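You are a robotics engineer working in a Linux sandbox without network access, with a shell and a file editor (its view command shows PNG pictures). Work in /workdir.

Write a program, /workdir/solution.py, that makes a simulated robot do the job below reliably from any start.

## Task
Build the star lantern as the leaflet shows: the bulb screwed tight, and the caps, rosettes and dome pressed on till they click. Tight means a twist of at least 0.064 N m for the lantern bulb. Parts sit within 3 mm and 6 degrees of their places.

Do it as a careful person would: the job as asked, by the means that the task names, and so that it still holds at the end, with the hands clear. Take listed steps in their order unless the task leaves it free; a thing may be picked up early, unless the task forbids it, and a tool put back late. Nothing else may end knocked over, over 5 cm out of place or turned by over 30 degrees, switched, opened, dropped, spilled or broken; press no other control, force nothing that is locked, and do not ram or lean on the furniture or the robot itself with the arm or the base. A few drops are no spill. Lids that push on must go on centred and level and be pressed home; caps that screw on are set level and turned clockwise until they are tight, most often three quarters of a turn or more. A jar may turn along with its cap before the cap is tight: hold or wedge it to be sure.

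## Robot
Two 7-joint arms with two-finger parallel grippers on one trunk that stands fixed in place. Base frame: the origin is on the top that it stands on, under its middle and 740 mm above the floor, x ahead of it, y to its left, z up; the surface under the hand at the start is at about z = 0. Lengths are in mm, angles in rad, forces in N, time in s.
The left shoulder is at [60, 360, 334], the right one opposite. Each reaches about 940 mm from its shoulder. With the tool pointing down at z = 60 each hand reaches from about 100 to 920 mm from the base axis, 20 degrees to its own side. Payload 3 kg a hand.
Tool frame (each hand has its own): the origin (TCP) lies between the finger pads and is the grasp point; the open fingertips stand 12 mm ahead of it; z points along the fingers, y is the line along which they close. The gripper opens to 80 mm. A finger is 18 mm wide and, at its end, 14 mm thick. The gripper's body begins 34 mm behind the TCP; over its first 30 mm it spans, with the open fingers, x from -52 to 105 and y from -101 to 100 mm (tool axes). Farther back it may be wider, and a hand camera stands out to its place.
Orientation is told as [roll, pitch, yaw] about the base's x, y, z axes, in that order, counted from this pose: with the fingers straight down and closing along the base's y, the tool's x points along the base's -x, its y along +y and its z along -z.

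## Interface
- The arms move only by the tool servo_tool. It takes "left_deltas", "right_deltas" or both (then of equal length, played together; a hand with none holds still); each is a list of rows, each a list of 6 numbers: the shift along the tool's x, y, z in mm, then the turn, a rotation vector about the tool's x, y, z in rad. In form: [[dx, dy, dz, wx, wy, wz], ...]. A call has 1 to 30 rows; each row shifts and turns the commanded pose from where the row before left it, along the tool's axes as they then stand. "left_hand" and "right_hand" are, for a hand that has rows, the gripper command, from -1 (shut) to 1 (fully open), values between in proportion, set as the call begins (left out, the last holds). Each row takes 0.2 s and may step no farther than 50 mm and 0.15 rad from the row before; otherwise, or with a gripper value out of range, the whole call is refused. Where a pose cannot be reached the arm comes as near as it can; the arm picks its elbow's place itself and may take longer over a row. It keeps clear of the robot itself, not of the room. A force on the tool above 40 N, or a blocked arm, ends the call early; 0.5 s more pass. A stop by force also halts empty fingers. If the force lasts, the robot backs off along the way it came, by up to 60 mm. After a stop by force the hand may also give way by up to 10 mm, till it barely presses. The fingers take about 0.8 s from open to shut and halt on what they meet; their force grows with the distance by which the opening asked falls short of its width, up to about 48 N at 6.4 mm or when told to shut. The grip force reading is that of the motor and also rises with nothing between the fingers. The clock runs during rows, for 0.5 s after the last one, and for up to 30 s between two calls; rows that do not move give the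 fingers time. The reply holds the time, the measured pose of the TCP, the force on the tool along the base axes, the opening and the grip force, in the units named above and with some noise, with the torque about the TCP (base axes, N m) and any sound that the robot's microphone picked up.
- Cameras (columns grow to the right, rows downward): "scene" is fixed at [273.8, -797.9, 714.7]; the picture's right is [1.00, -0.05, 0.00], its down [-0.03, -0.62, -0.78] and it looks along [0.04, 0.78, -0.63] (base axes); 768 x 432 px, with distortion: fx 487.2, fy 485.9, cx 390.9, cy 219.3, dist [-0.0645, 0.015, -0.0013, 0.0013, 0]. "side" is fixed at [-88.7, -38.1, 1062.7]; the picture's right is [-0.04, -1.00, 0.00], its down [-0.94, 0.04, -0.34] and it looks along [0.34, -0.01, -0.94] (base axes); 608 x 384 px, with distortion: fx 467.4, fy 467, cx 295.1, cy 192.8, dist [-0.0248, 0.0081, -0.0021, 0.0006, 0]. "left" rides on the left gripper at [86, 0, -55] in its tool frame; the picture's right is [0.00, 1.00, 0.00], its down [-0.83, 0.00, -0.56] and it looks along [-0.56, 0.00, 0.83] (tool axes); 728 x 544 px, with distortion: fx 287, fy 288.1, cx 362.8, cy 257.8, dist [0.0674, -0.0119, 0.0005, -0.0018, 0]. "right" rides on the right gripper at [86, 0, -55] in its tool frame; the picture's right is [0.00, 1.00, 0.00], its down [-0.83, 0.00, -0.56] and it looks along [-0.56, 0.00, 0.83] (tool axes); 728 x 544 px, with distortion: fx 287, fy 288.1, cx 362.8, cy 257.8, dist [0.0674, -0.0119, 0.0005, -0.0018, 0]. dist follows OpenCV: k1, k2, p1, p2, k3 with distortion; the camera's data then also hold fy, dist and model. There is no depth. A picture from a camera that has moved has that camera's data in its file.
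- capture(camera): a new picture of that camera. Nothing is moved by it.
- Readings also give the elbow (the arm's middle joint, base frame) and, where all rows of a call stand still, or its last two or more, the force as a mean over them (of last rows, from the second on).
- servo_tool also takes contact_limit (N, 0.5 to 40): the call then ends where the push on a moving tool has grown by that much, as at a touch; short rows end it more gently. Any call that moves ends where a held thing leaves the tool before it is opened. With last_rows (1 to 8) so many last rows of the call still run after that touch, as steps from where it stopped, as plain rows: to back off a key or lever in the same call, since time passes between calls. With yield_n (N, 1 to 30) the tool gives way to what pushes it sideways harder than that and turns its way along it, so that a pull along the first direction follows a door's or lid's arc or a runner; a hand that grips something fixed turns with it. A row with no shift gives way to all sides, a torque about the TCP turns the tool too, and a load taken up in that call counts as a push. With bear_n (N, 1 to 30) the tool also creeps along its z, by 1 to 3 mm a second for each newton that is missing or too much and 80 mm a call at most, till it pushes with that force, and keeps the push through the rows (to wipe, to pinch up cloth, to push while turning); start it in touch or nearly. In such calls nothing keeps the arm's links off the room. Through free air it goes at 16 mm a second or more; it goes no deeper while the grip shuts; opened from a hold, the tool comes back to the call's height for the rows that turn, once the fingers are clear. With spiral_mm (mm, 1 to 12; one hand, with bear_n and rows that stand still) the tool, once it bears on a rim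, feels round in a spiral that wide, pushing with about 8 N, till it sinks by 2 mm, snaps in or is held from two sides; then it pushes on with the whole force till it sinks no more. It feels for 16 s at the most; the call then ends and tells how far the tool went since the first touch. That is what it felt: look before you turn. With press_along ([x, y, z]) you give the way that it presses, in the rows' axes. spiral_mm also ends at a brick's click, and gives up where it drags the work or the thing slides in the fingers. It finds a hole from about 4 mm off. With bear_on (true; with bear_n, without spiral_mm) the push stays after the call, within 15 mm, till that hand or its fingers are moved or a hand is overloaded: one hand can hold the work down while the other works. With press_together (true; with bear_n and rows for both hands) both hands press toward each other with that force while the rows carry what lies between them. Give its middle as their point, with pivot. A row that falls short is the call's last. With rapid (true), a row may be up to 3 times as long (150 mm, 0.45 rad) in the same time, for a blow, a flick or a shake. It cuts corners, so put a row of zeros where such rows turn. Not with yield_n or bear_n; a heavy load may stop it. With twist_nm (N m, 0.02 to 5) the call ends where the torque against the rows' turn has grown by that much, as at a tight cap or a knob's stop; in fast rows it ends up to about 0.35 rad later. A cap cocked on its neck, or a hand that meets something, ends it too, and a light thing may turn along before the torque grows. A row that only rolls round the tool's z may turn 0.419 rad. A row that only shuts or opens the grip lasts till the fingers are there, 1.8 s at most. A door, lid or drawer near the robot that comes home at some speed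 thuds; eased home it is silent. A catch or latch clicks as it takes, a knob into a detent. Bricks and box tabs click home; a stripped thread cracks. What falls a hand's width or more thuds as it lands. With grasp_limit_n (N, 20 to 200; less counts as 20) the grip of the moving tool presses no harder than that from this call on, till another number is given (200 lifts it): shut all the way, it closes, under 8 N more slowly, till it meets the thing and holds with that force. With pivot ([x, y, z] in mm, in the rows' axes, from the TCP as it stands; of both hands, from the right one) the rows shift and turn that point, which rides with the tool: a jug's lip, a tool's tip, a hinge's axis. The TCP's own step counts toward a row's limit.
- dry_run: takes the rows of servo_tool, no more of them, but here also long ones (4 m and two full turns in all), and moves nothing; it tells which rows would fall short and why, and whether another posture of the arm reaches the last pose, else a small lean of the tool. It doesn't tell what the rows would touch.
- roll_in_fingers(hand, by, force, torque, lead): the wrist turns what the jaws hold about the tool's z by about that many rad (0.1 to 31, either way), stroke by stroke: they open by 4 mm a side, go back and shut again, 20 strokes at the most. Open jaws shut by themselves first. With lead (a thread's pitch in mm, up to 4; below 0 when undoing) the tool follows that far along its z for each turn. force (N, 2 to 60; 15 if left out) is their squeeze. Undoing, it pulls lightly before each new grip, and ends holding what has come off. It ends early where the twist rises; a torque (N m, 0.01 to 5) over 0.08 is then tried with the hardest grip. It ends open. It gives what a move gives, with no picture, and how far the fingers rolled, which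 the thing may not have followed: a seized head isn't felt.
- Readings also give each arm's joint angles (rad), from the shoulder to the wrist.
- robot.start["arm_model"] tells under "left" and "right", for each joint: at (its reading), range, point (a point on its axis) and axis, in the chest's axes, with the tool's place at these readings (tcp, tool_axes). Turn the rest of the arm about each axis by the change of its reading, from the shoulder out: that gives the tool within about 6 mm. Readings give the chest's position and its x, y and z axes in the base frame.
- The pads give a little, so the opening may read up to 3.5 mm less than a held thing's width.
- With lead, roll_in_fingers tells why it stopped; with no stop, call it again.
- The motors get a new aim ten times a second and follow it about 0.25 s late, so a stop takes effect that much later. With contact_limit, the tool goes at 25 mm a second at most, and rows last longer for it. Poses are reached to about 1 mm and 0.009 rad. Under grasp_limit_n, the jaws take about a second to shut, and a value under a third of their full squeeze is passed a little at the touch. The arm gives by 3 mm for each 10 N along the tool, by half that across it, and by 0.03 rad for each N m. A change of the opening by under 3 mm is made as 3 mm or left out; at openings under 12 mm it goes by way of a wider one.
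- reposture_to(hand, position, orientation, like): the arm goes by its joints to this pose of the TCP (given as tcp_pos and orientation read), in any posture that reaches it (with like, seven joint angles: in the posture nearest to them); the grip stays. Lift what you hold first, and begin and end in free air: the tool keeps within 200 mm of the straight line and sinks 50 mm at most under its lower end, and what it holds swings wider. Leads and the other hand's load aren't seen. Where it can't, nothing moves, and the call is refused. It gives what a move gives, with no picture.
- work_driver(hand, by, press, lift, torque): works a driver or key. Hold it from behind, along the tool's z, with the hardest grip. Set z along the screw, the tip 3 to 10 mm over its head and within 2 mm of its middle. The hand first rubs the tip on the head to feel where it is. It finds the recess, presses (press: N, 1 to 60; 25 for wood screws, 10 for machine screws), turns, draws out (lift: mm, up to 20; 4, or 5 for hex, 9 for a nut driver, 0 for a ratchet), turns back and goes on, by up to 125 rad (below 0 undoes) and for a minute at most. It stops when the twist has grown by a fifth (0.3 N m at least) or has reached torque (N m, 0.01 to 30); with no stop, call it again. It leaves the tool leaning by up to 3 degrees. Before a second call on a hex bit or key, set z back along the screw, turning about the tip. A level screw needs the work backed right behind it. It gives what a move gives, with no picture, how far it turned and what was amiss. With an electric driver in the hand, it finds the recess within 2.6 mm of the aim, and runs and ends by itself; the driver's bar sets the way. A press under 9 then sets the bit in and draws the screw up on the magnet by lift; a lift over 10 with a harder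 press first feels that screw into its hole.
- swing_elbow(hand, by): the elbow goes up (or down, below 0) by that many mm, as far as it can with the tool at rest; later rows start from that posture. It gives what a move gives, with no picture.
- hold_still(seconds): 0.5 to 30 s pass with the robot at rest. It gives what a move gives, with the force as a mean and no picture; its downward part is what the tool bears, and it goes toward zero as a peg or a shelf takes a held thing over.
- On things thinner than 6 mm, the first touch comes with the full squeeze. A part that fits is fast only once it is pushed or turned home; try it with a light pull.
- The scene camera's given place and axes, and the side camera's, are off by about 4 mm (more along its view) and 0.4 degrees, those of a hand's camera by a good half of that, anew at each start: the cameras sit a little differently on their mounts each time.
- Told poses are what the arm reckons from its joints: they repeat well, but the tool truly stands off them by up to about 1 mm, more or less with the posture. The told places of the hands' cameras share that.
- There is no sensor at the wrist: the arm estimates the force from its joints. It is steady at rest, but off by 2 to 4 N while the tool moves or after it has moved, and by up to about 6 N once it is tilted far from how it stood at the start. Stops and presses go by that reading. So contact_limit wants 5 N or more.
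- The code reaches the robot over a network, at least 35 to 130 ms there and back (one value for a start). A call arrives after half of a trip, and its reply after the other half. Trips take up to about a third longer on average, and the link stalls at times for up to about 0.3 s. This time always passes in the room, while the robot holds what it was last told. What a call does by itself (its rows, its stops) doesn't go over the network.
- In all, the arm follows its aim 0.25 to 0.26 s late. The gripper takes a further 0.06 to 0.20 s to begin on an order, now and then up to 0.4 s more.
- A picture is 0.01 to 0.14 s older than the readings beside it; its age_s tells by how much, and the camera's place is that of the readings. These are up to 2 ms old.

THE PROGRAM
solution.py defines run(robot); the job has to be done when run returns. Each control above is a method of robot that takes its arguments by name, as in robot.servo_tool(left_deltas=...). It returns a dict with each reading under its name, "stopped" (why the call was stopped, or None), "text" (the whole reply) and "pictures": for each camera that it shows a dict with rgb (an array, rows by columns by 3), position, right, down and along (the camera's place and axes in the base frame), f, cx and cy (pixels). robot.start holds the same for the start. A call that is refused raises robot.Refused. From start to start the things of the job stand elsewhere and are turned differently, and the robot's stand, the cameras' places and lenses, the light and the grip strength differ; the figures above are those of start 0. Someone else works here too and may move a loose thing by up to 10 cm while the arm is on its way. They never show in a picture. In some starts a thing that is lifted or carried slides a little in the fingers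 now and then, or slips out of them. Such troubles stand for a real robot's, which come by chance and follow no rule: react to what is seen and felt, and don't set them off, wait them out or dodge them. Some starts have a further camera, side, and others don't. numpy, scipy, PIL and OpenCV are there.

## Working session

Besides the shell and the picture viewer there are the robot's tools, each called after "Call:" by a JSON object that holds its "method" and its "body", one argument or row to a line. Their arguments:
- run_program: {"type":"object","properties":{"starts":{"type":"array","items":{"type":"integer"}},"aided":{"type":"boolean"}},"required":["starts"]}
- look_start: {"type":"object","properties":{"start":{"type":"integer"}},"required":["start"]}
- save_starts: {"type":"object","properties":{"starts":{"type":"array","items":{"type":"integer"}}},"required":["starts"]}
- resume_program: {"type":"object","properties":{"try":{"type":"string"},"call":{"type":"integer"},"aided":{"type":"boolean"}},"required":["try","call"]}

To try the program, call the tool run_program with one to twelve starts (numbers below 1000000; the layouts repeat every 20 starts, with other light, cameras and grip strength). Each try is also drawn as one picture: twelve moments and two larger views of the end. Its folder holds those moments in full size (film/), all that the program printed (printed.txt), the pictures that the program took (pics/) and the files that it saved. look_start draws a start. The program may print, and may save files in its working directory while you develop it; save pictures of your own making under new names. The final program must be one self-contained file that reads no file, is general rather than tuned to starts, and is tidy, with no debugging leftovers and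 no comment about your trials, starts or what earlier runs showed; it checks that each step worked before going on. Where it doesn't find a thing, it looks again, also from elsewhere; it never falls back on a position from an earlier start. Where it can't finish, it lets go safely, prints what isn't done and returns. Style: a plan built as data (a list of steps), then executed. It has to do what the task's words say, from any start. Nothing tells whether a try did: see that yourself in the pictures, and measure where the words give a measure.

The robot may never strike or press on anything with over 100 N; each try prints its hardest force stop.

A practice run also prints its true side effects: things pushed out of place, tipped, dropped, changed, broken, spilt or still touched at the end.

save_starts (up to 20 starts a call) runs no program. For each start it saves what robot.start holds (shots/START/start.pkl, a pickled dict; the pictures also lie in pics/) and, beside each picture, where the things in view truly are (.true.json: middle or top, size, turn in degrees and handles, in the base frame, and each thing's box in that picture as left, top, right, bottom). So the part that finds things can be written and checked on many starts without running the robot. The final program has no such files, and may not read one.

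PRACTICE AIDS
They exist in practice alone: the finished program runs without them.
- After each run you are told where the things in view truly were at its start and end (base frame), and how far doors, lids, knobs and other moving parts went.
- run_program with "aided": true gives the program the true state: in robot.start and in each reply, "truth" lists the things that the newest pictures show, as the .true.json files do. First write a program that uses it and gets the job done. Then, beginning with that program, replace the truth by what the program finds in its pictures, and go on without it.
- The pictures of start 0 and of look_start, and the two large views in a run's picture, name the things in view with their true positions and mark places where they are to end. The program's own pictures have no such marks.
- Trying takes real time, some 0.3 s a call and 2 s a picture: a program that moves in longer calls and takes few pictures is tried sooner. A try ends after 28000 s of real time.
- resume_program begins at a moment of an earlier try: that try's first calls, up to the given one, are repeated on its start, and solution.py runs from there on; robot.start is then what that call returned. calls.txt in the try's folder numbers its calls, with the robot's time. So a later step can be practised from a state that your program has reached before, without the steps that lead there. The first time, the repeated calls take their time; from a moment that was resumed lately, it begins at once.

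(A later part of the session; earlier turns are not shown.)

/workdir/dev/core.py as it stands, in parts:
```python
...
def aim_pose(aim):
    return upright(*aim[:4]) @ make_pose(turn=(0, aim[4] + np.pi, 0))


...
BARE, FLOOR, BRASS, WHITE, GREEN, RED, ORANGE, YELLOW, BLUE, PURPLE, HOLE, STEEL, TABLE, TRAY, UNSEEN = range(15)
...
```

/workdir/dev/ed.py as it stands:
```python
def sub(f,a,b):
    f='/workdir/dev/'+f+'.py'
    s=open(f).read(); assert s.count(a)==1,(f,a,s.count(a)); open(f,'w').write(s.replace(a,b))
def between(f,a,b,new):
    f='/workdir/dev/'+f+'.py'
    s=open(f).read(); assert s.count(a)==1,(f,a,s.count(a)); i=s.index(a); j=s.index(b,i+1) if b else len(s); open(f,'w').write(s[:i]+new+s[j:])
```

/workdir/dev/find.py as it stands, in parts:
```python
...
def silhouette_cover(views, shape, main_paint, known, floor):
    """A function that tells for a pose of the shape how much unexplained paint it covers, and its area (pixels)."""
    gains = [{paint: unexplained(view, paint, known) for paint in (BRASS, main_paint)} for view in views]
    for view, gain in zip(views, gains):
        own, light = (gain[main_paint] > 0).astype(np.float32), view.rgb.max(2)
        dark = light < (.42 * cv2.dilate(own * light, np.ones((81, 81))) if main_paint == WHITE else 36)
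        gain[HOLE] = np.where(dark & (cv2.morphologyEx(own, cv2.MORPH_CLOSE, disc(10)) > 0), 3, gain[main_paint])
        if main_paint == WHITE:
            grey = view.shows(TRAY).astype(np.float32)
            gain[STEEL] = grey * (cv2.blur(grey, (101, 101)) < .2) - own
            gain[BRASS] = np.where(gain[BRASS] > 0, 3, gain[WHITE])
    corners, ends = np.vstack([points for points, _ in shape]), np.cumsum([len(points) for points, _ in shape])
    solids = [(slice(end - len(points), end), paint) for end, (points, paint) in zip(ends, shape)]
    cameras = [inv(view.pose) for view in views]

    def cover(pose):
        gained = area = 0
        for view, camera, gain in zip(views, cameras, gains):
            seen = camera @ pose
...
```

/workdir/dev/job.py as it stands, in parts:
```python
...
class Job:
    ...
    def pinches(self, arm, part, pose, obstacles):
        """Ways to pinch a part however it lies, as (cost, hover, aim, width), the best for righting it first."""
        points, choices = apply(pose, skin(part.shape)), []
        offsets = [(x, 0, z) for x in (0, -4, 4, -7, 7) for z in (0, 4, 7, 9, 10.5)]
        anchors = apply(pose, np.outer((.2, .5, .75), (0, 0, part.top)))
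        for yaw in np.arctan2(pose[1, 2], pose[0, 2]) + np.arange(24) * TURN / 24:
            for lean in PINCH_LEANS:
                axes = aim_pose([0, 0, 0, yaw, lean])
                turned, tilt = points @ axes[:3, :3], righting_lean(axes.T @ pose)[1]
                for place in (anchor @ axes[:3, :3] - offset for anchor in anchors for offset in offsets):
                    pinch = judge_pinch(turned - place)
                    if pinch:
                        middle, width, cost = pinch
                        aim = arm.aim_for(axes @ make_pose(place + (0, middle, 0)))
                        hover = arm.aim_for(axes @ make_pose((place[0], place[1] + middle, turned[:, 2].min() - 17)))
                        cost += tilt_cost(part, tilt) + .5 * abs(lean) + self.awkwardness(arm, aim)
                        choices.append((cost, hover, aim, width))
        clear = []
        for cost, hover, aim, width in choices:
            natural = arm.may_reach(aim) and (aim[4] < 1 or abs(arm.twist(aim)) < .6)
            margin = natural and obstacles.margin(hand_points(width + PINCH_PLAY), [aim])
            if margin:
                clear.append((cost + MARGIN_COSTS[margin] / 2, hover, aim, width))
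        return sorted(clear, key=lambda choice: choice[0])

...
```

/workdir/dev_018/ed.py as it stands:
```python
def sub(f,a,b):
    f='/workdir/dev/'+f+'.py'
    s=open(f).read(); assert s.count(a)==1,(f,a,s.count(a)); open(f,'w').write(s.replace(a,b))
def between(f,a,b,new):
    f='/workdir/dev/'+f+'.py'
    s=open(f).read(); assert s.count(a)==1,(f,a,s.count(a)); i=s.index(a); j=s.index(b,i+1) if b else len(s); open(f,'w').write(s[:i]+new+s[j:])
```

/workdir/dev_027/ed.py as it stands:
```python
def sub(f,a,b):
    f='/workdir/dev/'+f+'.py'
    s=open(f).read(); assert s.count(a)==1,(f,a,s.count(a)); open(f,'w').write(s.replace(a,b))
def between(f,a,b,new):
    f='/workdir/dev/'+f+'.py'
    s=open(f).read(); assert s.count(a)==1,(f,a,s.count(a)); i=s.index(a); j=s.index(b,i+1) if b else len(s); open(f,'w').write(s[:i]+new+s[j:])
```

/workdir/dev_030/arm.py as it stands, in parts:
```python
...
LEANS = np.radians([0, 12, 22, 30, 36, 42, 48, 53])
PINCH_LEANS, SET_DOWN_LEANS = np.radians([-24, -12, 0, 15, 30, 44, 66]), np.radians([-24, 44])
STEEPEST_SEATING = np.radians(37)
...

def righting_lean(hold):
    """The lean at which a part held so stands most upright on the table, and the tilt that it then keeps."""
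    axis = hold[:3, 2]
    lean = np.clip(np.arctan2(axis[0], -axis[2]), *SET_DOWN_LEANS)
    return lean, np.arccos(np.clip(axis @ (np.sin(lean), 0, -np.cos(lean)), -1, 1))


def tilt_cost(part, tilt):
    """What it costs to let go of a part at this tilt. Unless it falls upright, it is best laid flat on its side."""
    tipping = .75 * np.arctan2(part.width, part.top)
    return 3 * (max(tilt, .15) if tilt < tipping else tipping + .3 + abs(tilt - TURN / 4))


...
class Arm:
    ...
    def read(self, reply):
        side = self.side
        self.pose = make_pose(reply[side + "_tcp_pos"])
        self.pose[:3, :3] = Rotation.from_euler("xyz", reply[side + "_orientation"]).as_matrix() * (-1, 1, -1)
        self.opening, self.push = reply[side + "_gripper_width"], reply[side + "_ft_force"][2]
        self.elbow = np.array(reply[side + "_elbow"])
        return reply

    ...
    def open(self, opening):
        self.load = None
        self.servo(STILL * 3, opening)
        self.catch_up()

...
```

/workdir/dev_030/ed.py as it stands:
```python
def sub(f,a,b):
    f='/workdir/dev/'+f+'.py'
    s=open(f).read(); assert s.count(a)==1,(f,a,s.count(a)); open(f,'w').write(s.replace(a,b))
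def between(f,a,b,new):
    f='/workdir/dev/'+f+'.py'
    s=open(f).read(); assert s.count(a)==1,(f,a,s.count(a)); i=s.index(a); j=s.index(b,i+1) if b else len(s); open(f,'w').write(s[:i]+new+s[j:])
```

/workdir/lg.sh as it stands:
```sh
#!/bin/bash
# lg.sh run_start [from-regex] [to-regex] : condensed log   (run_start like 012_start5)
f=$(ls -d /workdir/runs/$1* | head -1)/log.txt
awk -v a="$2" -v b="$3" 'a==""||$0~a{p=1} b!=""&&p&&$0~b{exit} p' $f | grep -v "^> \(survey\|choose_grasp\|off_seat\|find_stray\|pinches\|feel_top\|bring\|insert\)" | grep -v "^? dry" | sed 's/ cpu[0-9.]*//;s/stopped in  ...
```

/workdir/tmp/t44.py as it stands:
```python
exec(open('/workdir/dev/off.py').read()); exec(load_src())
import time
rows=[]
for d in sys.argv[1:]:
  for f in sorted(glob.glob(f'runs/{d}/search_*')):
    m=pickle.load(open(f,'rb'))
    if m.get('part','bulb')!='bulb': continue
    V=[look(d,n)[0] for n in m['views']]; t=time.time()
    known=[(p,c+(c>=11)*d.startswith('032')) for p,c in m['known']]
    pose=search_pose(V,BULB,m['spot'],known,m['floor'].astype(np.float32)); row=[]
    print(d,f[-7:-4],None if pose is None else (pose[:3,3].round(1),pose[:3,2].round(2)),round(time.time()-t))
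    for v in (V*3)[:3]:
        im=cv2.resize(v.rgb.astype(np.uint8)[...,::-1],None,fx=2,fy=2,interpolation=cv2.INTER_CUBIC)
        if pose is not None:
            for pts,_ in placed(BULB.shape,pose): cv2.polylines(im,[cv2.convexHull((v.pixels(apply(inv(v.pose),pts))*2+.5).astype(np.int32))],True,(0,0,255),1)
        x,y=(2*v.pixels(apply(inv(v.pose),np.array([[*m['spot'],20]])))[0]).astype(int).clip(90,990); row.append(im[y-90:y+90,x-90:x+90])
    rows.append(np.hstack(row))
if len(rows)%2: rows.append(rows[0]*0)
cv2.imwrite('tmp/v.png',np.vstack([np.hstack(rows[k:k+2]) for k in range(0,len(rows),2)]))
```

```bash
cd /workdir; cp sol_030.py solution.py; for s in 2 4 6; do echo == $s; grep "^< find_stray\|^< pinches" runs/033_start$s/log.txt | head -8 | sed 's/ cpu.*//' | cut -c1-110; done; ./lg.sh 033_start6 "> rescue" | grep -v "^~" | sed 's/ E\[.*J\[[^]]*\]//' | head -40 | tail -15 | cut -c1-120
```

```text
== 2
< find_stray [360.08 12.19 29.09] tilt 58
< pinches 962 2.0 [352.32 14.24 44.58 -0.26 -0.] w25; 2.1 [356.19 13.22 44.58 -0.26 -0.] w25;
< find_stray [491.88 -295.3 12.59] tilt 83
< pinches 4015 1.8 [485.37 -295.32 17.36 0. -0.42] w25; 1.9 [484.52 -295.33 19.03 0. -0.42] w25;
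< find_stray [521.26 -351.68 12.77] tilt 86
< pinches 4626 2.2 [513.96 -352.09 25.82 0.05 -0.42] w25; 2.4 [527.7 -351.32 17.08 3.2 0.77] w25;
< find_stray [458.38 -418.05 12.56] tilt 90
< pinches 4568 1.7 [456.75 -417.92 16.22 -0.08 -0.42] w25; 1.8 [449.16 -417.35 16.11 -0.08 -0.42] w25;
== 4
< find_stray [359.34 22.88 32.06] tilt 37
< pinches 3322 0.7 [360.27 23.32 35.93 0.44 0.26] w25; 0.8 [360.98 23.66 38.82 0.44 0.26] w25;
< find_stray [448.54 -112.75 20.9] tilt 154
< pinches 2049 4.2 [451.88 -112.64 17.75 -0.33 -0.21] w29; 4.2 [449.1 -111.68 17.13 -0.33 -0.21] w29;
< find_stray [417.5 -497.68 12.36] tilt 84
< pinches 4466 2.4 [411.82 -493.15 25.78 -0.68 -0.42] w25; 2.7 [422.81 -502.03 21.51 2.46 0.77] w25;
< find_stray [336.77 -533.41 12.67] tilt 84
< pinches 4832 1.8 [340.7 -536.14 16.32 -0.61 -0.42] w25; 2.0 [337.78 -534.11 16.93 -0.61 -0.42] w25;
== 6
< find_stray [385.42 -212.81 16.48] tilt 82
< pinches 6 5.6 [385.94 -210.77 26.11 1.56 -0.21] w38; 6.5 [389.41 -203.18 28.04 1.56 -0.21] w29;
< find_stray [417.65 -533.94 12.28] tilt 87
< pinches 4577 1.9 [417.72 -536.98 15.69 1.59 -0.42] w25; 1.9 [417.86 -543.07 15.98 -1.55 0.77] w25;
< find_stray [470.03 -521.1 12.3] tilt 90
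< pinches 4781 1.5 [468.56 -520.4 15.95 -0.45 -0.42] w25; 1.5 [471.92 -522.01 15.85 -0.45 -0.42] w25;
< find_stray [493.49 -458.07 12.28] tilt 89
< pinches 4338 2.8 [493.13 -457.95 16.03 1.27 -0.] w37; 2.8 [493.13 -457.95 16.28 1.27 -0.] w37;
. #86 160.1 r [418. -537.4 16. 1.59 -0.42] w23.8 g22.8 F[0.7 -0.4 1.7] 
. #87 161.5 r [417.5 -537.1 45.3 1.59 -0.42] w23.8 g22.5 F[-0.7 -0.2 -2.] 
> set_down
. #89 166.2 r [490.3 -529.7 85.5 -0.37 0.77] w23.8 g22.9 F[-0.8 0.5 0.] 
. #90 168.7 r [490.2 -530.4 44. -0.38 0.77] w23.8 g22.5 F[-0.4 1.4 0.2] 
. #91 172.1 r [490. -529.8 21.2 -0.38 0.77] w23.8 g22.0 F[0.3 -0.9 2.5] TOUCH
. #92 173.4 r [490. -529.8 21.2 -0.38 0.77] w35.8 g0.1 F[0.7 -0.7 2.] 
. #93 175.0 r [489.9 -529.6 52.7 -0.38 0.77] w35.8 g0.1 F[-0.2 0.7 -0.4] 
. #95 176.8 r [536.8 -548.5 169.9 -0.38 0.6] w80.1 g0.1 F[0.3 0.3 0.3] 
. #98 181.2 r [466.6 -519. 123.9 -1.87 -0.] w80.1 g0.1 F[1.4 -0.5 -1.5] 
. #101 187.4 r [466.3 -518.2 123.8 1.13 0.] w80.1 g0.1 F[-0.2 -0.3 -0.8] 
. #104 191.2 r [466.5 -518.5 124.4 -0.37 0.] w80.1 g0.0 F[-0.6 1.6 -1.6] 
SEARCH bulb [466.47 -518.77] True true None
< find_stray [470.03 -521.1 12.3] tilt 90
> rescue bulb
```

```bash
cd /workdir; python3 - <<'P'
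exec(open('/workdir/dev/ed.py').read())
between('arm','def righting_lean(hold):','def tilt_cost','''def righting_lean(hold):
    """The lean at which a part held so stands most upright on the table, and the tilt that it then keeps.

    The higher the grip is over the part's foot, the farther the hand can lean before its back meets the table.
    """
    axis, grip_height = hold[:3, 2], inv(hold)[2, 3]
    lean = np.clip(np.arctan2(axis[0], -axis[2]), PINCH_LEANS[0], np.radians(np.interp(grip_height, (14, 33), (44, 62))))
    return lean, np.arccos(np.clip(axis @ (np.sin(lean), 0, -np.cos(lean)), -1, 1))


'''.replace('''    lean = np.clip(np.arctan2(axis[0], -axis[2]), PINCH_LEANS[0], np.radians(np.interp(grip_height, (14, 33), (44, 62))))
''','''    steepest = np.radians(np.interp(grip_height, (14, 33), (44, 62)))
    lean = np.clip(np.arctan2(axis[0], -axis[2]), PINCH_LEANS[0], steepest)
'''))
sub('arm','PINCH_LEANS, SET_DOWN_LEANS = np.radians([-24, -12, 0, 15, 30, 44, 66]), np.radians([-24, 44])','PINCH_LEANS = np.radians([-24, -12, 0, 15, 30, 44, 66])')
sub('job','''                turned, tilt = points @ axes[:3, :3], righting_lean(axes.T @ pose)[1]
''','''                turned = points @ axes[:3, :3]
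''')
sub('job','''                        cost += tilt_cost(part, tilt) + .5''','''                        tilt = righting_lean(inv(aim_pose(aim)) @ pose)[1]
                        cost += tilt_cost(part, tilt) + .5''')
sub('find','''            gain[STEEL] = grey * (cv2.blur(grey, (101, 101)) < .2) - own
''','''            gain[STEEL] = np.where(grey, cv2.blur(grey, (101, 101)) < .2, -1)
''')
P
python3 tmp/t44.py 032_start{1,2,6,7} | cut -c1-100; for s in 3 5; do echo == $s; ./lg.sh 033_start$s "DROP" | grep "^<\|^!\|TOUCH" | sed 's/ E\[.*J\[[^]]*\]//' | head -9 | cut -c1-130; done; ls runs/033_start{3,4,5}/search* | tr '\n' ' ' | sed 's|runs/033_start||g;s|search_||g;s|.pkl||g'
```

```text
032_start1 055 (array([ 377.6, -223. ,    3.1]), array([ 0.01, -0.05,  1.  ])) 7
032_start2 054 (array([334.7, -12. ,  17.8]), array([-0.11,  0.72,  0.69])) 7
032_start6 054 (array([ 397.3, -216.3,   16.5]), array([-0.95, -0.3 ,  0.04])) 7
032_start7 055 (array([323.2, -23.8,  16.4]), array([0.52, 0.04, 0.85])) 7
== 3
< find_stray [297.16 242.14 53.95] tilt 7
< pinches 8565 0.7 [297.27 242.19 57.95 1.98 -0.] w26; 0.8 [297.16 242.14 57.95 2.24 -0.] w25;
. #60 97.4 r [298.1 241.9 70.3 1.98 0.] w32.2 g0.0 F[1.5 -0.9 1.2] TOUCH
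! SETBACK rescue the fingers met something beside the bulb
< find_stray None
< survey ros(372,-217) ros(305,-239) ros(393,-285) ros(322,-307) ros(343,-374) bul(527,-163) cap(241,-252) cap(203,-300) cap(259,-
< choose_grasp None
< choose_grasp None
< choose_grasp None
== 5
< find_stray [231.03 -77.43 27.79] tilt 77
< pinches 1695 1.9 [232.02 -75.18 35.47 1.16 -0.21] w25; 2.0 [233.2 -72.5 36.1 1.16 -0.21] w25;
. #66 112.6 r [379.1 -470.1 19.1 -0.33 0.77] w24.4 g20.3 F[0.9 -0.5 0.6] TOUCH
< find_stray [361.13 -458.65 12.42] tilt 85
< pinches 4413 2.9 [360.87 -458.51 13.31 1.06 -0.] w37; 2.9 [360.87 -458.51 15.36 1.06 -0.] w37;
. #90 166.2 r [369.5 -529.9 13.4 -0.51 0.02] w35.9 g21.8 F[-0.2 -1.8 1.5] TOUCH
< find_stray [368.42 -530.73 12.67] tilt 86
< pinches 5060 1.6 [369.21 -529.3 16.32 -2.07 -0.42] w25; 1.6 [369.89 -528.07 16.13 -2.07 -0.42] w25;
. #114 224.3 r [440.6 -559.7 21. -0.48 0.77] w23.7 g22.7 F[2.7 -1.2 1.6] TOUCH
3/056 3/079 3/105 3/131 3/157 3/183 3/210 3/236 3/262 3/288 3/314 3/340 3/367 4/057 4/066 4/077 4/102 4/126 4/151 4/176 4/201 4/226 4/251 4/276 4/301 4/326 4/351 4/376 5/056 5/080 5/104 5/129 5/154 5/179 5/204 5/229 5/259 5/285 5/312 5/331 5/350 
```

```bash
cd /workdir && ls && wc -l dev/*.py sol_030.py solution.py && cmp solution.py sol_030.py; diff -r dev_030 dev | head -400
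```

```text
__pycache__
dev
dev_018
dev_027
dev_030
lg.sh
mk.sh
pics
pv.sh
runs
shots
sm.sh
sol_023.py
sol_030.py
solution.py
start0
tmp
   322 dev/arm.py
    59 dev/ba_frame.py
    66 dev/ba_parts.py
   338 dev/core.py
   317 dev/core_v0.py
    90 dev/dbg.py
     6 dev/ed.py
    80 dev/ef.py
    33 dev/exp1.py
    13 dev/exp1run.py
    47 dev/exp2run.py
   208 dev/find.py
   616 dev/job.py
    18 dev/off.py
     6 dev/rs.py
    11 dev/x10.py
    17 dev/x11.py
    21 dev/x12.py
    23 dev/x3.py
    43 dev/x4.py
     8 dev/x5.py
    53 dev/x6.py
    32 dev/x7.py
     7 dev/x8.py
    15 dev/x9.py
  1462 sol_030.py
  1462 solution.py
  5373 total
diff -r dev_030/arm.py dev/arm.py
13c13
< PINCH_LEANS, SET_DOWN_LEANS = np.radians([-24, -12, 0, 15, 30, 44, 66]), np.radians([-24, 44])
---
> PINCH_LEANS = np.radians([-24, -12, 0, 15, 30, 44, 66])
55,57c55,61
<     """The lean at which a part held so stands most upright on the table, and the tilt that it then keeps."""
<     axis = hold[:3, 2]
<     lean = np.clip(np.arctan2(axis[0], -axis[2]), *SET_DOWN_LEANS)
---
>     """The lean at which a part held so stands most upright on the table, and the tilt that it then keeps.
> 
>     The higher the grip is over the part's foot, the farther the hand can lean before its back meets the table.
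>     """
>     axis, grip_height = hold[:3, 2], inv(hold)[2, 3]
>     steepest = np.radians(np.interp(grip_height, (14, 33), (44, 62)))
>     lean = np.clip(np.arctan2(axis[0], -axis[2]), PINCH_LEANS[0], steepest)
diff -r dev_030/core.py dev/core.py
7a8
> from itertools import islice
91c92
< BARE, FLOOR, BRASS, WHITE, GREEN, RED, ORANGE, YELLOW, BLUE, PURPLE, HOLE, TABLE, TRAY, UNSEEN = range(14)
---
> BARE, FLOOR, BRASS, WHITE, GREEN, RED, ORANGE, YELLOW, BLUE, PURPLE, HOLE, STEEL, TABLE, TRAY, UNSEEN = range(15)
165c166,167
< BULB_SHAPE = [(lathe([(11.4, 13.4), (12.6, 15.2), (12.6, 30.4), (10, 35.7)]), WHITE)]
---
> BULB_SHAPE = [(lathe([(6.2, 1), (6.2, 13.4)]), STEEL),
>               (lathe([(11.4, 13.4), (12.6, 15.2), (12.6, 30.4), (10, 35.7), (4, 37.6)]), WHITE)]
diff -r dev_030/find.py dev/find.py
141a142,145
>     if paint == WHITE and FLOOR in alike:
>         red, green, _ = cv2.split(cv2.GaussianBlur(view.rgb + 1, (0, 0), 1.2))
>         whiter = green / red > np.median((green / red)[shown & (canvas == FLOOR)]) + .017
>         explained &= ~whiter | (red > 240) | (canvas == WHITE)
158a163,164
>             grey = view.shows(TRAY).astype(np.float32)
>             gain[STEEL] = np.where(grey, cv2.blur(grey, (101, 101)) < .2, -1)
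diff -r dev_030/job.py dev/job.py
201c201
<                 turned, tilt = points @ axes[:3, :3], righting_lean(axes.T @ pose)[1]
---
>                 turned = points @ axes[:3, :3]
207a208
>                         tilt = righting_lean(inv(aim_pose(aim)) @ pose)[1]
323c324,325
<         for aim in sorted(aims, key=lambda aim: norm(aim[:2] - arm.aim[:2]) - 8 * min(room[cell_of(aim)], 60)):
---
> 
>         def roomy(aim):
325,333c327,338
<             if arm.stretch(raised(aim, 60)) > 250 and obstacles.margin(points, [raised(aim, 2), *later]) >= 9:
<                 way = self.route(arm, obstacles, points, arm.aim, raised(aim, 20))
<                 if way and arm.reaches(way, [aim]):
<                     arm.approach(way)
<                     arm.lower(height - 4, height + 2, limit=6, stride=2)
<                     self.release(arm, part)
<                     self.astray = None
<                     return
<         raise Setback("there is no room to put the %s down" % part.name)
---
>             return arm.stretch(raised(aim, 60)) > 250 and obstacles.margin(points, [raised(aim, 2), *later]) >= 9
> 
>         aims.sort(key=lambda aim: norm(aim[:2] - arm.aim[:2]) - 8 * min(room[cell_of(aim)], 60))
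>         for aim in islice(filter(roomy, aims), 0, 90, 3):
>             way = self.route(arm, obstacles, points, arm.aim, raised(aim, 20))
>             if way and arm.reaches(way, [aim]):
>                 arm.approach(way)
>                 arm.lower(height - 4, height + 2, limit=6, stride=2)
>                 self.release(arm, part)
>                 self.astray = None
>                 return
>         raise Setback("there is no way to a place for the %s" % part.name)
369c374
<         """Deals with the part that is astray. True if it had to be moved."""
---
>         """Deals with the part that is astray. True if it is the bulb and stands in its socket."""
371c376
<         pose = None if part is BULB else self.find_stray(arm, part)
---
>         pose = self.find_stray(arm, part)
374,376c379,383
<             return False
<         self.rescue(arm, part, pose)
<         return True
---
>         elif part is BULB and pose[2, 2] > np.cos(.3) and norm((pose @ (0, 0, 20, 1))[:2] - self.frame[:2, 3]) < 6:
>             return True
>         else:
>             self.rescue(arm, part, pose)
>         return False
397,398d403
<         if step.part is BULB:
<             raise Setback("the bulb can't be gripped where it is")
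437c442
<         elif step.part is not BULB:
---
>         else:
479,482c484,495
<         bulb = step.part
<         for again in range(3):
<             arm.open(bulb.width + 8)
<             if again:
---
>         bulb, tight = step.part, False
>         for _ in range(4):
>             if arm.load:
>                 arm.open(bulb.width + 8)
>             else:
>                 excess = self.feel_top(arm, step)
>                 arm.go([raised(arm.aim, 15)])
>                 if excess < -2.5:
>                     raise Setback("the bulb isn't in its socket")
>                 if tight and excess < 2.5:
>                     return
>                 arm.open(bulb.width + 8)
487,492d499
<             excess = self.feel_top(arm, step)
<             arm.go([raised(arm.aim, 15)])
<             if excess < -2.5:
<                 raise Setback("the bulb isn't in its socket")
<             if tight and excess < 2.5:
<                 return
529a537
>             astray = self.astray
531,534c539,544
<             if step.part is not BULB:
<                 self.set_down(arm)
<                 self.astray = step.part
<         elif not (self.astray and self.retrieve(arm)):
---
>             self.set_down(arm)
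>             self.astray = astray
>         elif self.astray and self.retrieve(arm):
>             self.screw(arm, step)
>             return True
>         elif not self.astray:
Only in dev: x12.py
```

```bash
cd /workdir && cat mk.sh && cat dev/core.py
```

```text
#!/bin/bash
# mk.sh [final|extra.py]
cd /workdir
if [ "$1" = final ]; then cat dev/core.py dev/find.py dev/arm.py dev/job.py > solution.py; else cat dev/core.py dev/find.py dev/arm.py dev/job.py dev/dbg.py $1 > solution.py; fi
python3 -m py_compile solution.py && wc -l solution.py
"""Builds the star lantern with two arms and their hand cameras.

Lengths are in mm and angles in rad. A pose is a 4 x 4 matrix. An aim is where a
hand is sent: (x, y, z, yaw, lean), lean being a turn about the line along which
the fingers close that lifts the camera's side of the hand.
"""
from collections import namedtuple
from itertools import islice

import cv2
import numpy as np
from numpy.linalg import inv, norm
from scipy.spatial import ConvexHull
from scipy.spatial.transform import Rotation

TURN = 2 * np.pi


class Setback(Exception):
    """An attempt went wrong and may be made again."""


# --------------------------------------------------------------------------- geometry

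def make_pose(place=(0, 0, 0), turn=(0, 0, 0)):
    pose = np.eye(4)
    pose[:3, :3] = Rotation.from_rotvec(turn).as_matrix()
    pose[:3, 3] = place
    return pose


def upright(x, y, z, yaw=0.0):
    return make_pose((x, y, z), (0, 0, yaw))


def aim_pose(aim):
    return upright(*aim[:4]) @ make_pose(turn=(0, aim[4] + np.pi, 0))


def aim_of(pose, yaw_near):
    yaw = yaw_near + wrap(np.arctan2(-pose[0, 1], pose[1, 1]) - yaw_near)
    return np.r_[pose[:3, 3], yaw, np.arctan2(pose[2, 0], -pose[2, 2])]


def raised(aim, by):
    return aim + (0, 0, by, 0, 0)


def line(start, goal, stride=40, swing=.13):
    """Aims in even steps from behind start up to goal."""
    count = int(max(norm(goal[:3] - start[:3]) / stride, norm(goal[3:] - start[3:]) / swing)) + 1
    return list(np.linspace(start, goal, count + 1)[1:])


def apply(pose, points):
    return points @ pose[:3, :3].T + pose[:3, 3]


def yaw_of(pose):
    return np.arctan2(pose[1, 0], pose[0, 0])


def wrap(angle, period=TURN):
    return (angle + period / 2) % period - period / 2


def polar(radius, angle):
    return np.stack([radius * np.cos(angle), radius * np.sin(angle)], -1)


def lathe(profile, at=(0, 0), sides=24):
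    angles = np.arange(sides) * TURN / sides
    return np.vstack([np.c_[polar(r, angles) + at, np.full(sides, z)] for r, z in profile])


def prism(corners, bottom, top):
    return np.array([[x, y, z] for z in (bottom, top) for x, y in corners], float)


def block(xs, ys, zs):
    return prism([(x, y) for x in xs for y in ys], *zs)


def hoop(section, pieces):
    return [np.array([[*polar(r, TURN * (k + end) / pieces), z] for r, z in section for end in (0, 1)])
            for k in range(pieces)]


# --------------------------------------------------------------------------- shapes
# A shape is a list of convex solids, each (corner points, paint). Those of a part go from its foot up.

BARE, FLOOR, BRASS, WHITE, GREEN, RED, ORANGE, YELLOW, BLUE, PURPLE, HOLE, STEEL, TABLE, TRAY, UNSEEN = range(15)

# Weights of red, green and blue under which a paint stands out from what lies around it.
PAINT_KEYS = {BRASS: (1, 0, -1), WHITE: (2, -2, 0), GREEN: (-1, 1, 0), RED: (1, -.5, -.5),
              ORANGE: (1, 0, -1), YELLOW: (.5, .5, -1), BLUE: (-1, 0, 1), PURPLE: (.3, -1, .7)}

# Hue (degrees), saturation and value between which a paint is seen.
PAINT_RANGES = {BRASS: ((29, 62), (.48, 1), (.1, 1)), YELLOW: ((31, 62), (.55, 1), (.15, 1)),
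                RED: ((-20, 10), (.5, 1), (.08, 1)), ORANGE: ((11, 30), (.6, 1), (.12, 1)),
                GREEN: ((105, 165), (.52, 1), (.05, 1)), BLUE: ((205, 243), (.5, 1), (.1, 1)),
                PURPLE: ((248, 300), (.38, 1), (.1, 1)), TABLE: ((100, 175), (.14, .5), (.12, 1))}

TABLE_TINT = np.array([.77, 1, .84])

TRAY_Z, RIM_Z, FLOOR_Z = 4.0, 14.0, 14.5
STAR_RADIUS, TALL_PEG_RADIUS, SHORT_PEG_RADIUS = 115.5, 57.9, 85.9
LEAFLET_WIDTH = 400
ARM_FEET = [np.array([(0, 200), (135, 200), (135, 850), (0, 850)]) * (1, side) for side in (1, -1)]


def frame_shape():
    """The frame about its middle, with x toward the hanging loop."""
    solids = [(lathe([(120, FLOOR_Z)], sides=40), FLOOR), (lathe([(12, FLOOR_Z), (12, 27)]), UNSEEN)]
    brass = hoop([(118.8, FLOOR_Z), (124.4, 20.7), (125.8, 20), (125.8, 10.7)], 60)
    brass += hoop([(20.1, FLOOR_Z), (20.1, 22.7), (21.3, 22.7), (23.6, 20.4), (23.6, FLOOR_Z)], 24)
    for k in range(5):
        first, last = polar(STAR_RADIUS, k * TURN / 5), polar(STAR_RADIUS, (k + 2) * TURN / 5)
        across = (first + last) / norm(first + last)
        knots = np.linspace(first, last, 6)
        section = ((1.3, FLOOR_Z), (1.3, 18.4), (.4, 21))
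        brass += [np.array([[*(end + side * half * across), z] for end in knots[j:j + 2]
                            for side in (1, -1) for half, z in section]) for j in range(5)]
        for radius, angle, top in ((TALL_PEG_RADIUS, k, 43), (SHORT_PEG_RADIUS, k + .5, 24.9)):
            brass.append(lathe([(2.8, FLOOR_Z), (2.8, top - 2.3), (1.6, top)],
                               polar(radius, angle * TURN / 5), 12))
    return solids + [(points, BRASS) for points in brass]


def hole(z, radius=3.3):
    return lathe([(radius, z)], sides=12), HOLE


def point_shape(paint):
    """A star point about the foot of its hole, with x toward its tip."""
    return [hole(0), (prism([(48.7, 0), (-19.5, 22.8), (-19.5, -22.8)], 0, 6.9), paint),
            (lathe([(10.1, 6.9), (10.1, 20.1)]), paint), hole(20.1)]


def rosette_shape():
    """A rosette about the middle of its foot, with x toward a lobe."""
    lobe = ((0, 0), (17.7, -1), (20, -.28), (20.7, 0), (20, .28), (17.7, 1))
    lobes = [prism([polar(r, (k + share / 2) * TURN / 10) for r, share in lobe], 0, 16) for k in range(10)]
    return [hole(0), *((points, GREEN) for points in lobes), (lathe([(6.9, 16), (6.4, 18.2)]), BRASS)]


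def finger_shape(opening):
    """What the hand hides from its own camera, in the tool frame."""
    solids = [block((-20, 22), (-100, 100), (-70, -35))]
    for side in (1, -1):
        solids.append(block((-10.5, 10.5), side * (opening / 2 + np.array([-1.5, 16])), (-11, 13)))
        solids.append(np.array([(x, side * (opening / 2 + y), z) for x in (-12, 12)
                                for y, z in ((0, -10), (17, 0), (0, -40), (29, -30), (29, -40))]))
    return [(points, UNSEEN) for points in solids]


def placed(shape, pose):
    return [(apply(pose, points), paint) for points, paint in shape]


FRAME = frame_shape()
LOOP = [(points + (132.5, 0, 0), BRASS) for points in hoop([(7.5, 12), (7.5, 14), (10.5, 14), (10.5, 12)], 12)]
POST = [(points, UNSEEN) for points in (lathe([(54, 0), (54, 62)]), block((-100, 78), (-31, 31), (0, 120)),
                                        block((-100, 25), (-25, 25), (0, 1000)))]
CAP_SHAPE = [hole(0), (lathe([(7.8, 0), (7.8, 12.9), (6.9, 15), (3, 17)]), BRASS)]
BULB_SHAPE = [(lathe([(6.2, 1), (6.2, 13.4)]), STEEL),
              (lathe([(11.4, 13.4), (12.6, 15.2), (12.6, 30.4), (10, 35.7), (4, 37.6)]), WHITE)]
DOME_SHAPE = [hole(0, 23.5)] + [(lathe(profile, sides=36), paint) for profile, paint in (
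    ([(27.6, 0), (27.6, 1.5)], BRASS), ([(27, 2.5), (27, 45)], WHITE), ([(27.8, 45), (27.8, 46.5)], BRASS),
    ([(26.4, 46.5), (22.5, 50.4), (15, 52.5), (5, 53.5)], WHITE))]


# --------------------------------------------------------------------------- pictures
# A map shows the table from above with a cell for each mm, and is indexed [y, x].

MAP_CORNER, MAP_SIZE = np.array([0, -850]), (850, 1700)


def cell_of(places):
    cells = np.clip(np.round(places[..., :2] - MAP_CORNER), 0, np.subtract(MAP_SIZE, 1)).astype(int)
    return cells[..., 1], cells[..., 0]


def disc(radius):
    return cv2.getStructuringElement(cv2.MORPH_ELLIPSE, (2 * radius + 1,) * 2)


class View:
    """An undistorted picture with its camera's pose and the solids that hide parts of it."""

    def __init__(self, picture, mount, hidden=(), gains=(1, 1, 1)):
        self.focal = np.array([picture["f"], picture.get("fy", picture["f"])])
        self.centre = np.array([picture["cx"], picture["cy"]])
        height, width = picture["rgb"].shape[:2]
        self.lens = lens = np.eye(3)
        lens[[0, 1], [0, 1]], lens[:2, 2] = self.focal, self.centre
        bend = np.array(picture.get("dist", np.zeros(5)), float)
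        cols, rows = cv2.initUndistortRectifyMap(lens, bend, None, lens, (width, height), cv2.CV_32FC1)
        straight = cv2.remap(picture["rgb"] * np.float32(gains), cols, rows, cv2.INTER_CUBIC)
        self.rgb = cv2.GaussianBlur(straight.clip(0, 255), (0, 0), .7)
        self.valid = (cols > 3) & (cols < width - 4) & (rows > 3) & (rows < height - 4)
        axes = np.transpose([picture["right"], picture["down"], picture["along"]])
        self.told = make_pose(picture["position"], Rotation.from_matrix(axes).as_rotvec())
        self.pose = self.told @ mount
        self.hidden = list(hidden)

    def pixels(self, seen):
        """Pixels of points given in the camera's frame."""
        return seen[:, :2] / np.maximum(seen[:, 2:], 1e-3) * self.focal + self.centre

    def shows(self, paint, shade=False):
        """Where the picture has the colour of a paint. With shade, white that lies in shadow counts too."""
        red, green, blue = cv2.split(self.rgb)
        hue, saturation, value = cv2.split(cv2.cvtColor(self.rgb / 255, cv2.COLOR_RGB2HSV))
        if paint == WHITE:
            lit = (saturation < .33) & (value > .3) & ((red > .96 * green) & (red > .97 * blue) | (red > 215))
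            return lit | shade & (saturation < .4) & (value > .08) & (red > .88 * green) & (red > 1.03 * blue)
        if paint == TRAY:
            return ~self.shows(TABLE) & ((value < .2) | (value < .6) & (saturation < .4) & (blue > red))
        low, high = np.transpose(PAINT_RANGES[paint])
        return cv2.inRange(cv2.merge([(hue + 30) % 360 - 30, saturation, value]), low, high) > 0

    def from_above(self, mask, z):
        """A mask of the picture laid on the map, taking all that it shows to be at height z."""
        plane = (inv(self.pose) @ upright(*MAP_CORNER, z))[:3, [0, 1, 3]]
        flags = cv2.INTER_LINEAR | cv2.WARP_INVERSE_MAP
        return cv2.warpPerspective(mask.astype(np.uint8) * 255, self.lens @ plane, MAP_SIZE, flags=flags) > 127

    def paint(self, solids):
        """Draws solids, the lowest first. Returns the paint at each pixel and each solid's outline."""
        solids = list(solids)
        order = sorted(range(len(solids)), key=lambda k: solids[k][0][:, 2].max())
        solids += self.hidden
        order += range(len(order), len(solids))
        canvas, outlines, to_camera = np.zeros(self.valid.shape, np.uint8), {}, inv(self.pose)
        for k in order:
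            seen = apply(to_camera, solids[k][0])
            if seen[:, 2].min() > 10:
                corners = self.pixels(seen)
                outlines[k] = cv2.convexHull(corners.astype(np.float32), returnPoints=False)[:, 0]
                cv2.fillConvexPoly(canvas, np.round(corners[outlines[k]] * 16).astype(np.int32), solids[k][1], 8, 4)
        canvas[~self.valid] = UNSEEN
        return canvas, outlines


def read_at(image, pixels, method=cv2.INTER_LINEAR, outside=0):
    pixels = pixels.astype(np.float32)
    return cv2.remap(image, pixels[..., 0], pixels[..., 1], method, borderValue=outside)


def outline_samples(view, shape, pose, others, spacing=4):
    """Points of the shape's visible outline: their place on the shape, pixel, outward normal and paint."""
    canvas, outlines = view.paint(placed(shape, pose) + list(others))
    to_camera, rows = inv(view.pose) @ pose, [np.zeros((0, 6))]
    for k, (points, paint) in enumerate(shape):
        if k in outlines and paint in PAINT_KEYS:
            corners = points[np.r_[outlines[k], outlines[k][0]]]
            sides = np.diff(view.pixels(apply(to_camera, corners)), axis=0)
            lengths = norm(sides, axis=1) + 1e-9
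            ends = np.r_[0, np.cumsum(lengths)]
            stations = np.arange(spacing / 2, ends[-1], max(spacing, ends[-1] / 400))
            side = np.searchsorted(ends, stations) - 1
            spots = np.transpose([np.interp(stations, ends, axis) for axis in corners.T])
            normals = sides[side, ::-1] * (1, -1) / lengths[side, None]
            rows.append(np.c_[spots, normals, np.full(len(side), paint)])
    rows = np.vstack(rows)
    spots, normals, paints = rows[:, :3], rows[:, 3:5], rows[:, 5].astype(int)
    pixels = view.pixels(apply(to_camera, spots))
    if len(rows):
        probes = pixels[:, None] + normals[:, None] * np.array([-.8, 1.8, 3])[:, None]
        drawn = read_at(canvas, probes, cv2.INTER_NEAREST, UNSEEN)
        inside, beyond = drawn[:, 0], drawn[:, 1:]
        plain = (beyond == BARE) | (beyond == FLOOR) & (paints != WHITE)[:, None]
        keep = (inside == paints) & (plain | np.isin(beyond, (GREEN, WHITE)) & (paints == BRASS)[:, None]).all(1)
        spots, pixels, normals, paints = spots[keep], pixels[keep], normals[keep], paints[keep]
    return spots, pixels, normals, paints


def edge_offsets(view, pixels, normals, paints, reach):
    """How far outward of each sample its paint ends in the picture (pixels), and where that was found."""
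    steps = np.arange(-reach - 1, reach + 1.01, .5)
    colours = read_at(view.rgb, pixels[:, None] + normals[:, None] * steps[:, None])
    light = colours.sum(2) + 45
    key = (colours * np.array([PAINT_KEYS[paint] for paint in paints])[:, None]).sum(2) / light
    key += (paints == WHITE)[:, None] * np.log(light) / 3
    fall, steps = key[:, :-2] - key[:, 2:], steps[1:-1]
    score = fall.clip(0) * norm(colours[:, :-2] - colours[:, 2:], axis=2)
    peak = np.argmax((score * np.exp(-.5 * (steps / reach) ** 2))[:, 1:-1], 1) + 1
    each = np.arange(len(peak))
    before, at, after = score[each, peak - 1], score[each, peak], score[each, peak + 1]
    found = (at >= before) & (at >= after) & (fall[each, peak] > .012)
    return steps[peak] + .25 * (before - after) / np.minimum(before - 2 * at + after, -1e-9), found


Fit = namedtuple("Fit", "pose mount matched share")


def fit(views, shape, pose, slack, others=(), reaches=(9, 6, 4, 3, 3), mount_slack=np.zeros(6)):
    """Moves a shape until its outline lies on the edges in the pictures.

    slack tells how far the shape may be off along and about its own axes, and mount_slack
    the same for the camera on its hand. Returns the pose, the camera's correction, and the
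    number and share of outline samples that lie on an edge.
    """
    slack = np.maximum(np.r_[slack, mount_slack], 1e-6)
    mount, moved, matched, total = inv(views[0].told) @ views[0].pose, np.zeros(12), 0, 0
    for reach in reaches:
        slopes, misses, total = [np.zeros((0, 12))], [np.zeros(0)], 0
        for view in views:
            spots, pixels, normals, paints = outline_samples(view, shape, pose, others)
            total += len(spots)
            if len(spots):
                offsets, found = edge_offsets(view, pixels, normals, paints, reach)
                to_camera = inv(view.pose) @ pose
                seen, gain = apply(to_camera, spots), normals * view.focal
                pull = np.c_[gain, -(gain * seen[:, :2]).sum(1) / seen[:, 2]] / seen[:, 2:]
                own = pull @ to_camera[:3, :3]
                slopes.append(np.c_[own, np.cross(spots, own), -pull, -np.cross(seen, pull)][found] * slack)
                misses.append(offsets[found])
        slopes, misses, step = np.vstack(slopes), np.concatenate(misses), np.zeros(12)
        for softness in (reach, reach / 2, reach / 4, reach / 4):
            weighted = slopes.T * (.5 / (1 + ((misses - slopes @ step) / softness) ** 2))
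            step = np.linalg.solve(weighted @ slopes + np.eye(12), weighted @ misses - moved)
        matched = int((np.abs(misses - slopes @ step) < 1.5).sum())
        moved, step = moved + step, step * slack
        pose, mount = pose @ make_pose(step[:3], step[3:6]), mount @ make_pose(step[6:9], step[9:])
        for view in views:
            view.pose = view.told @ mount
    return Fit(pose, mount, matched, matched / max(total, 1))


def coverage(view, shape, pose, paint, others=(), shade=False):
    """The share of the shape's visible paint that has its colour in the picture, and its area (pixels)."""
    others = [(points, UNSEEN if other == paint else other) for points, other in others]
    drawn = view.paint(placed(shape, pose) + others)[0] == paint
    return (view.shows(paint, shade) & drawn).sum() / max(drawn.sum(), 1), drawn.sum()
```

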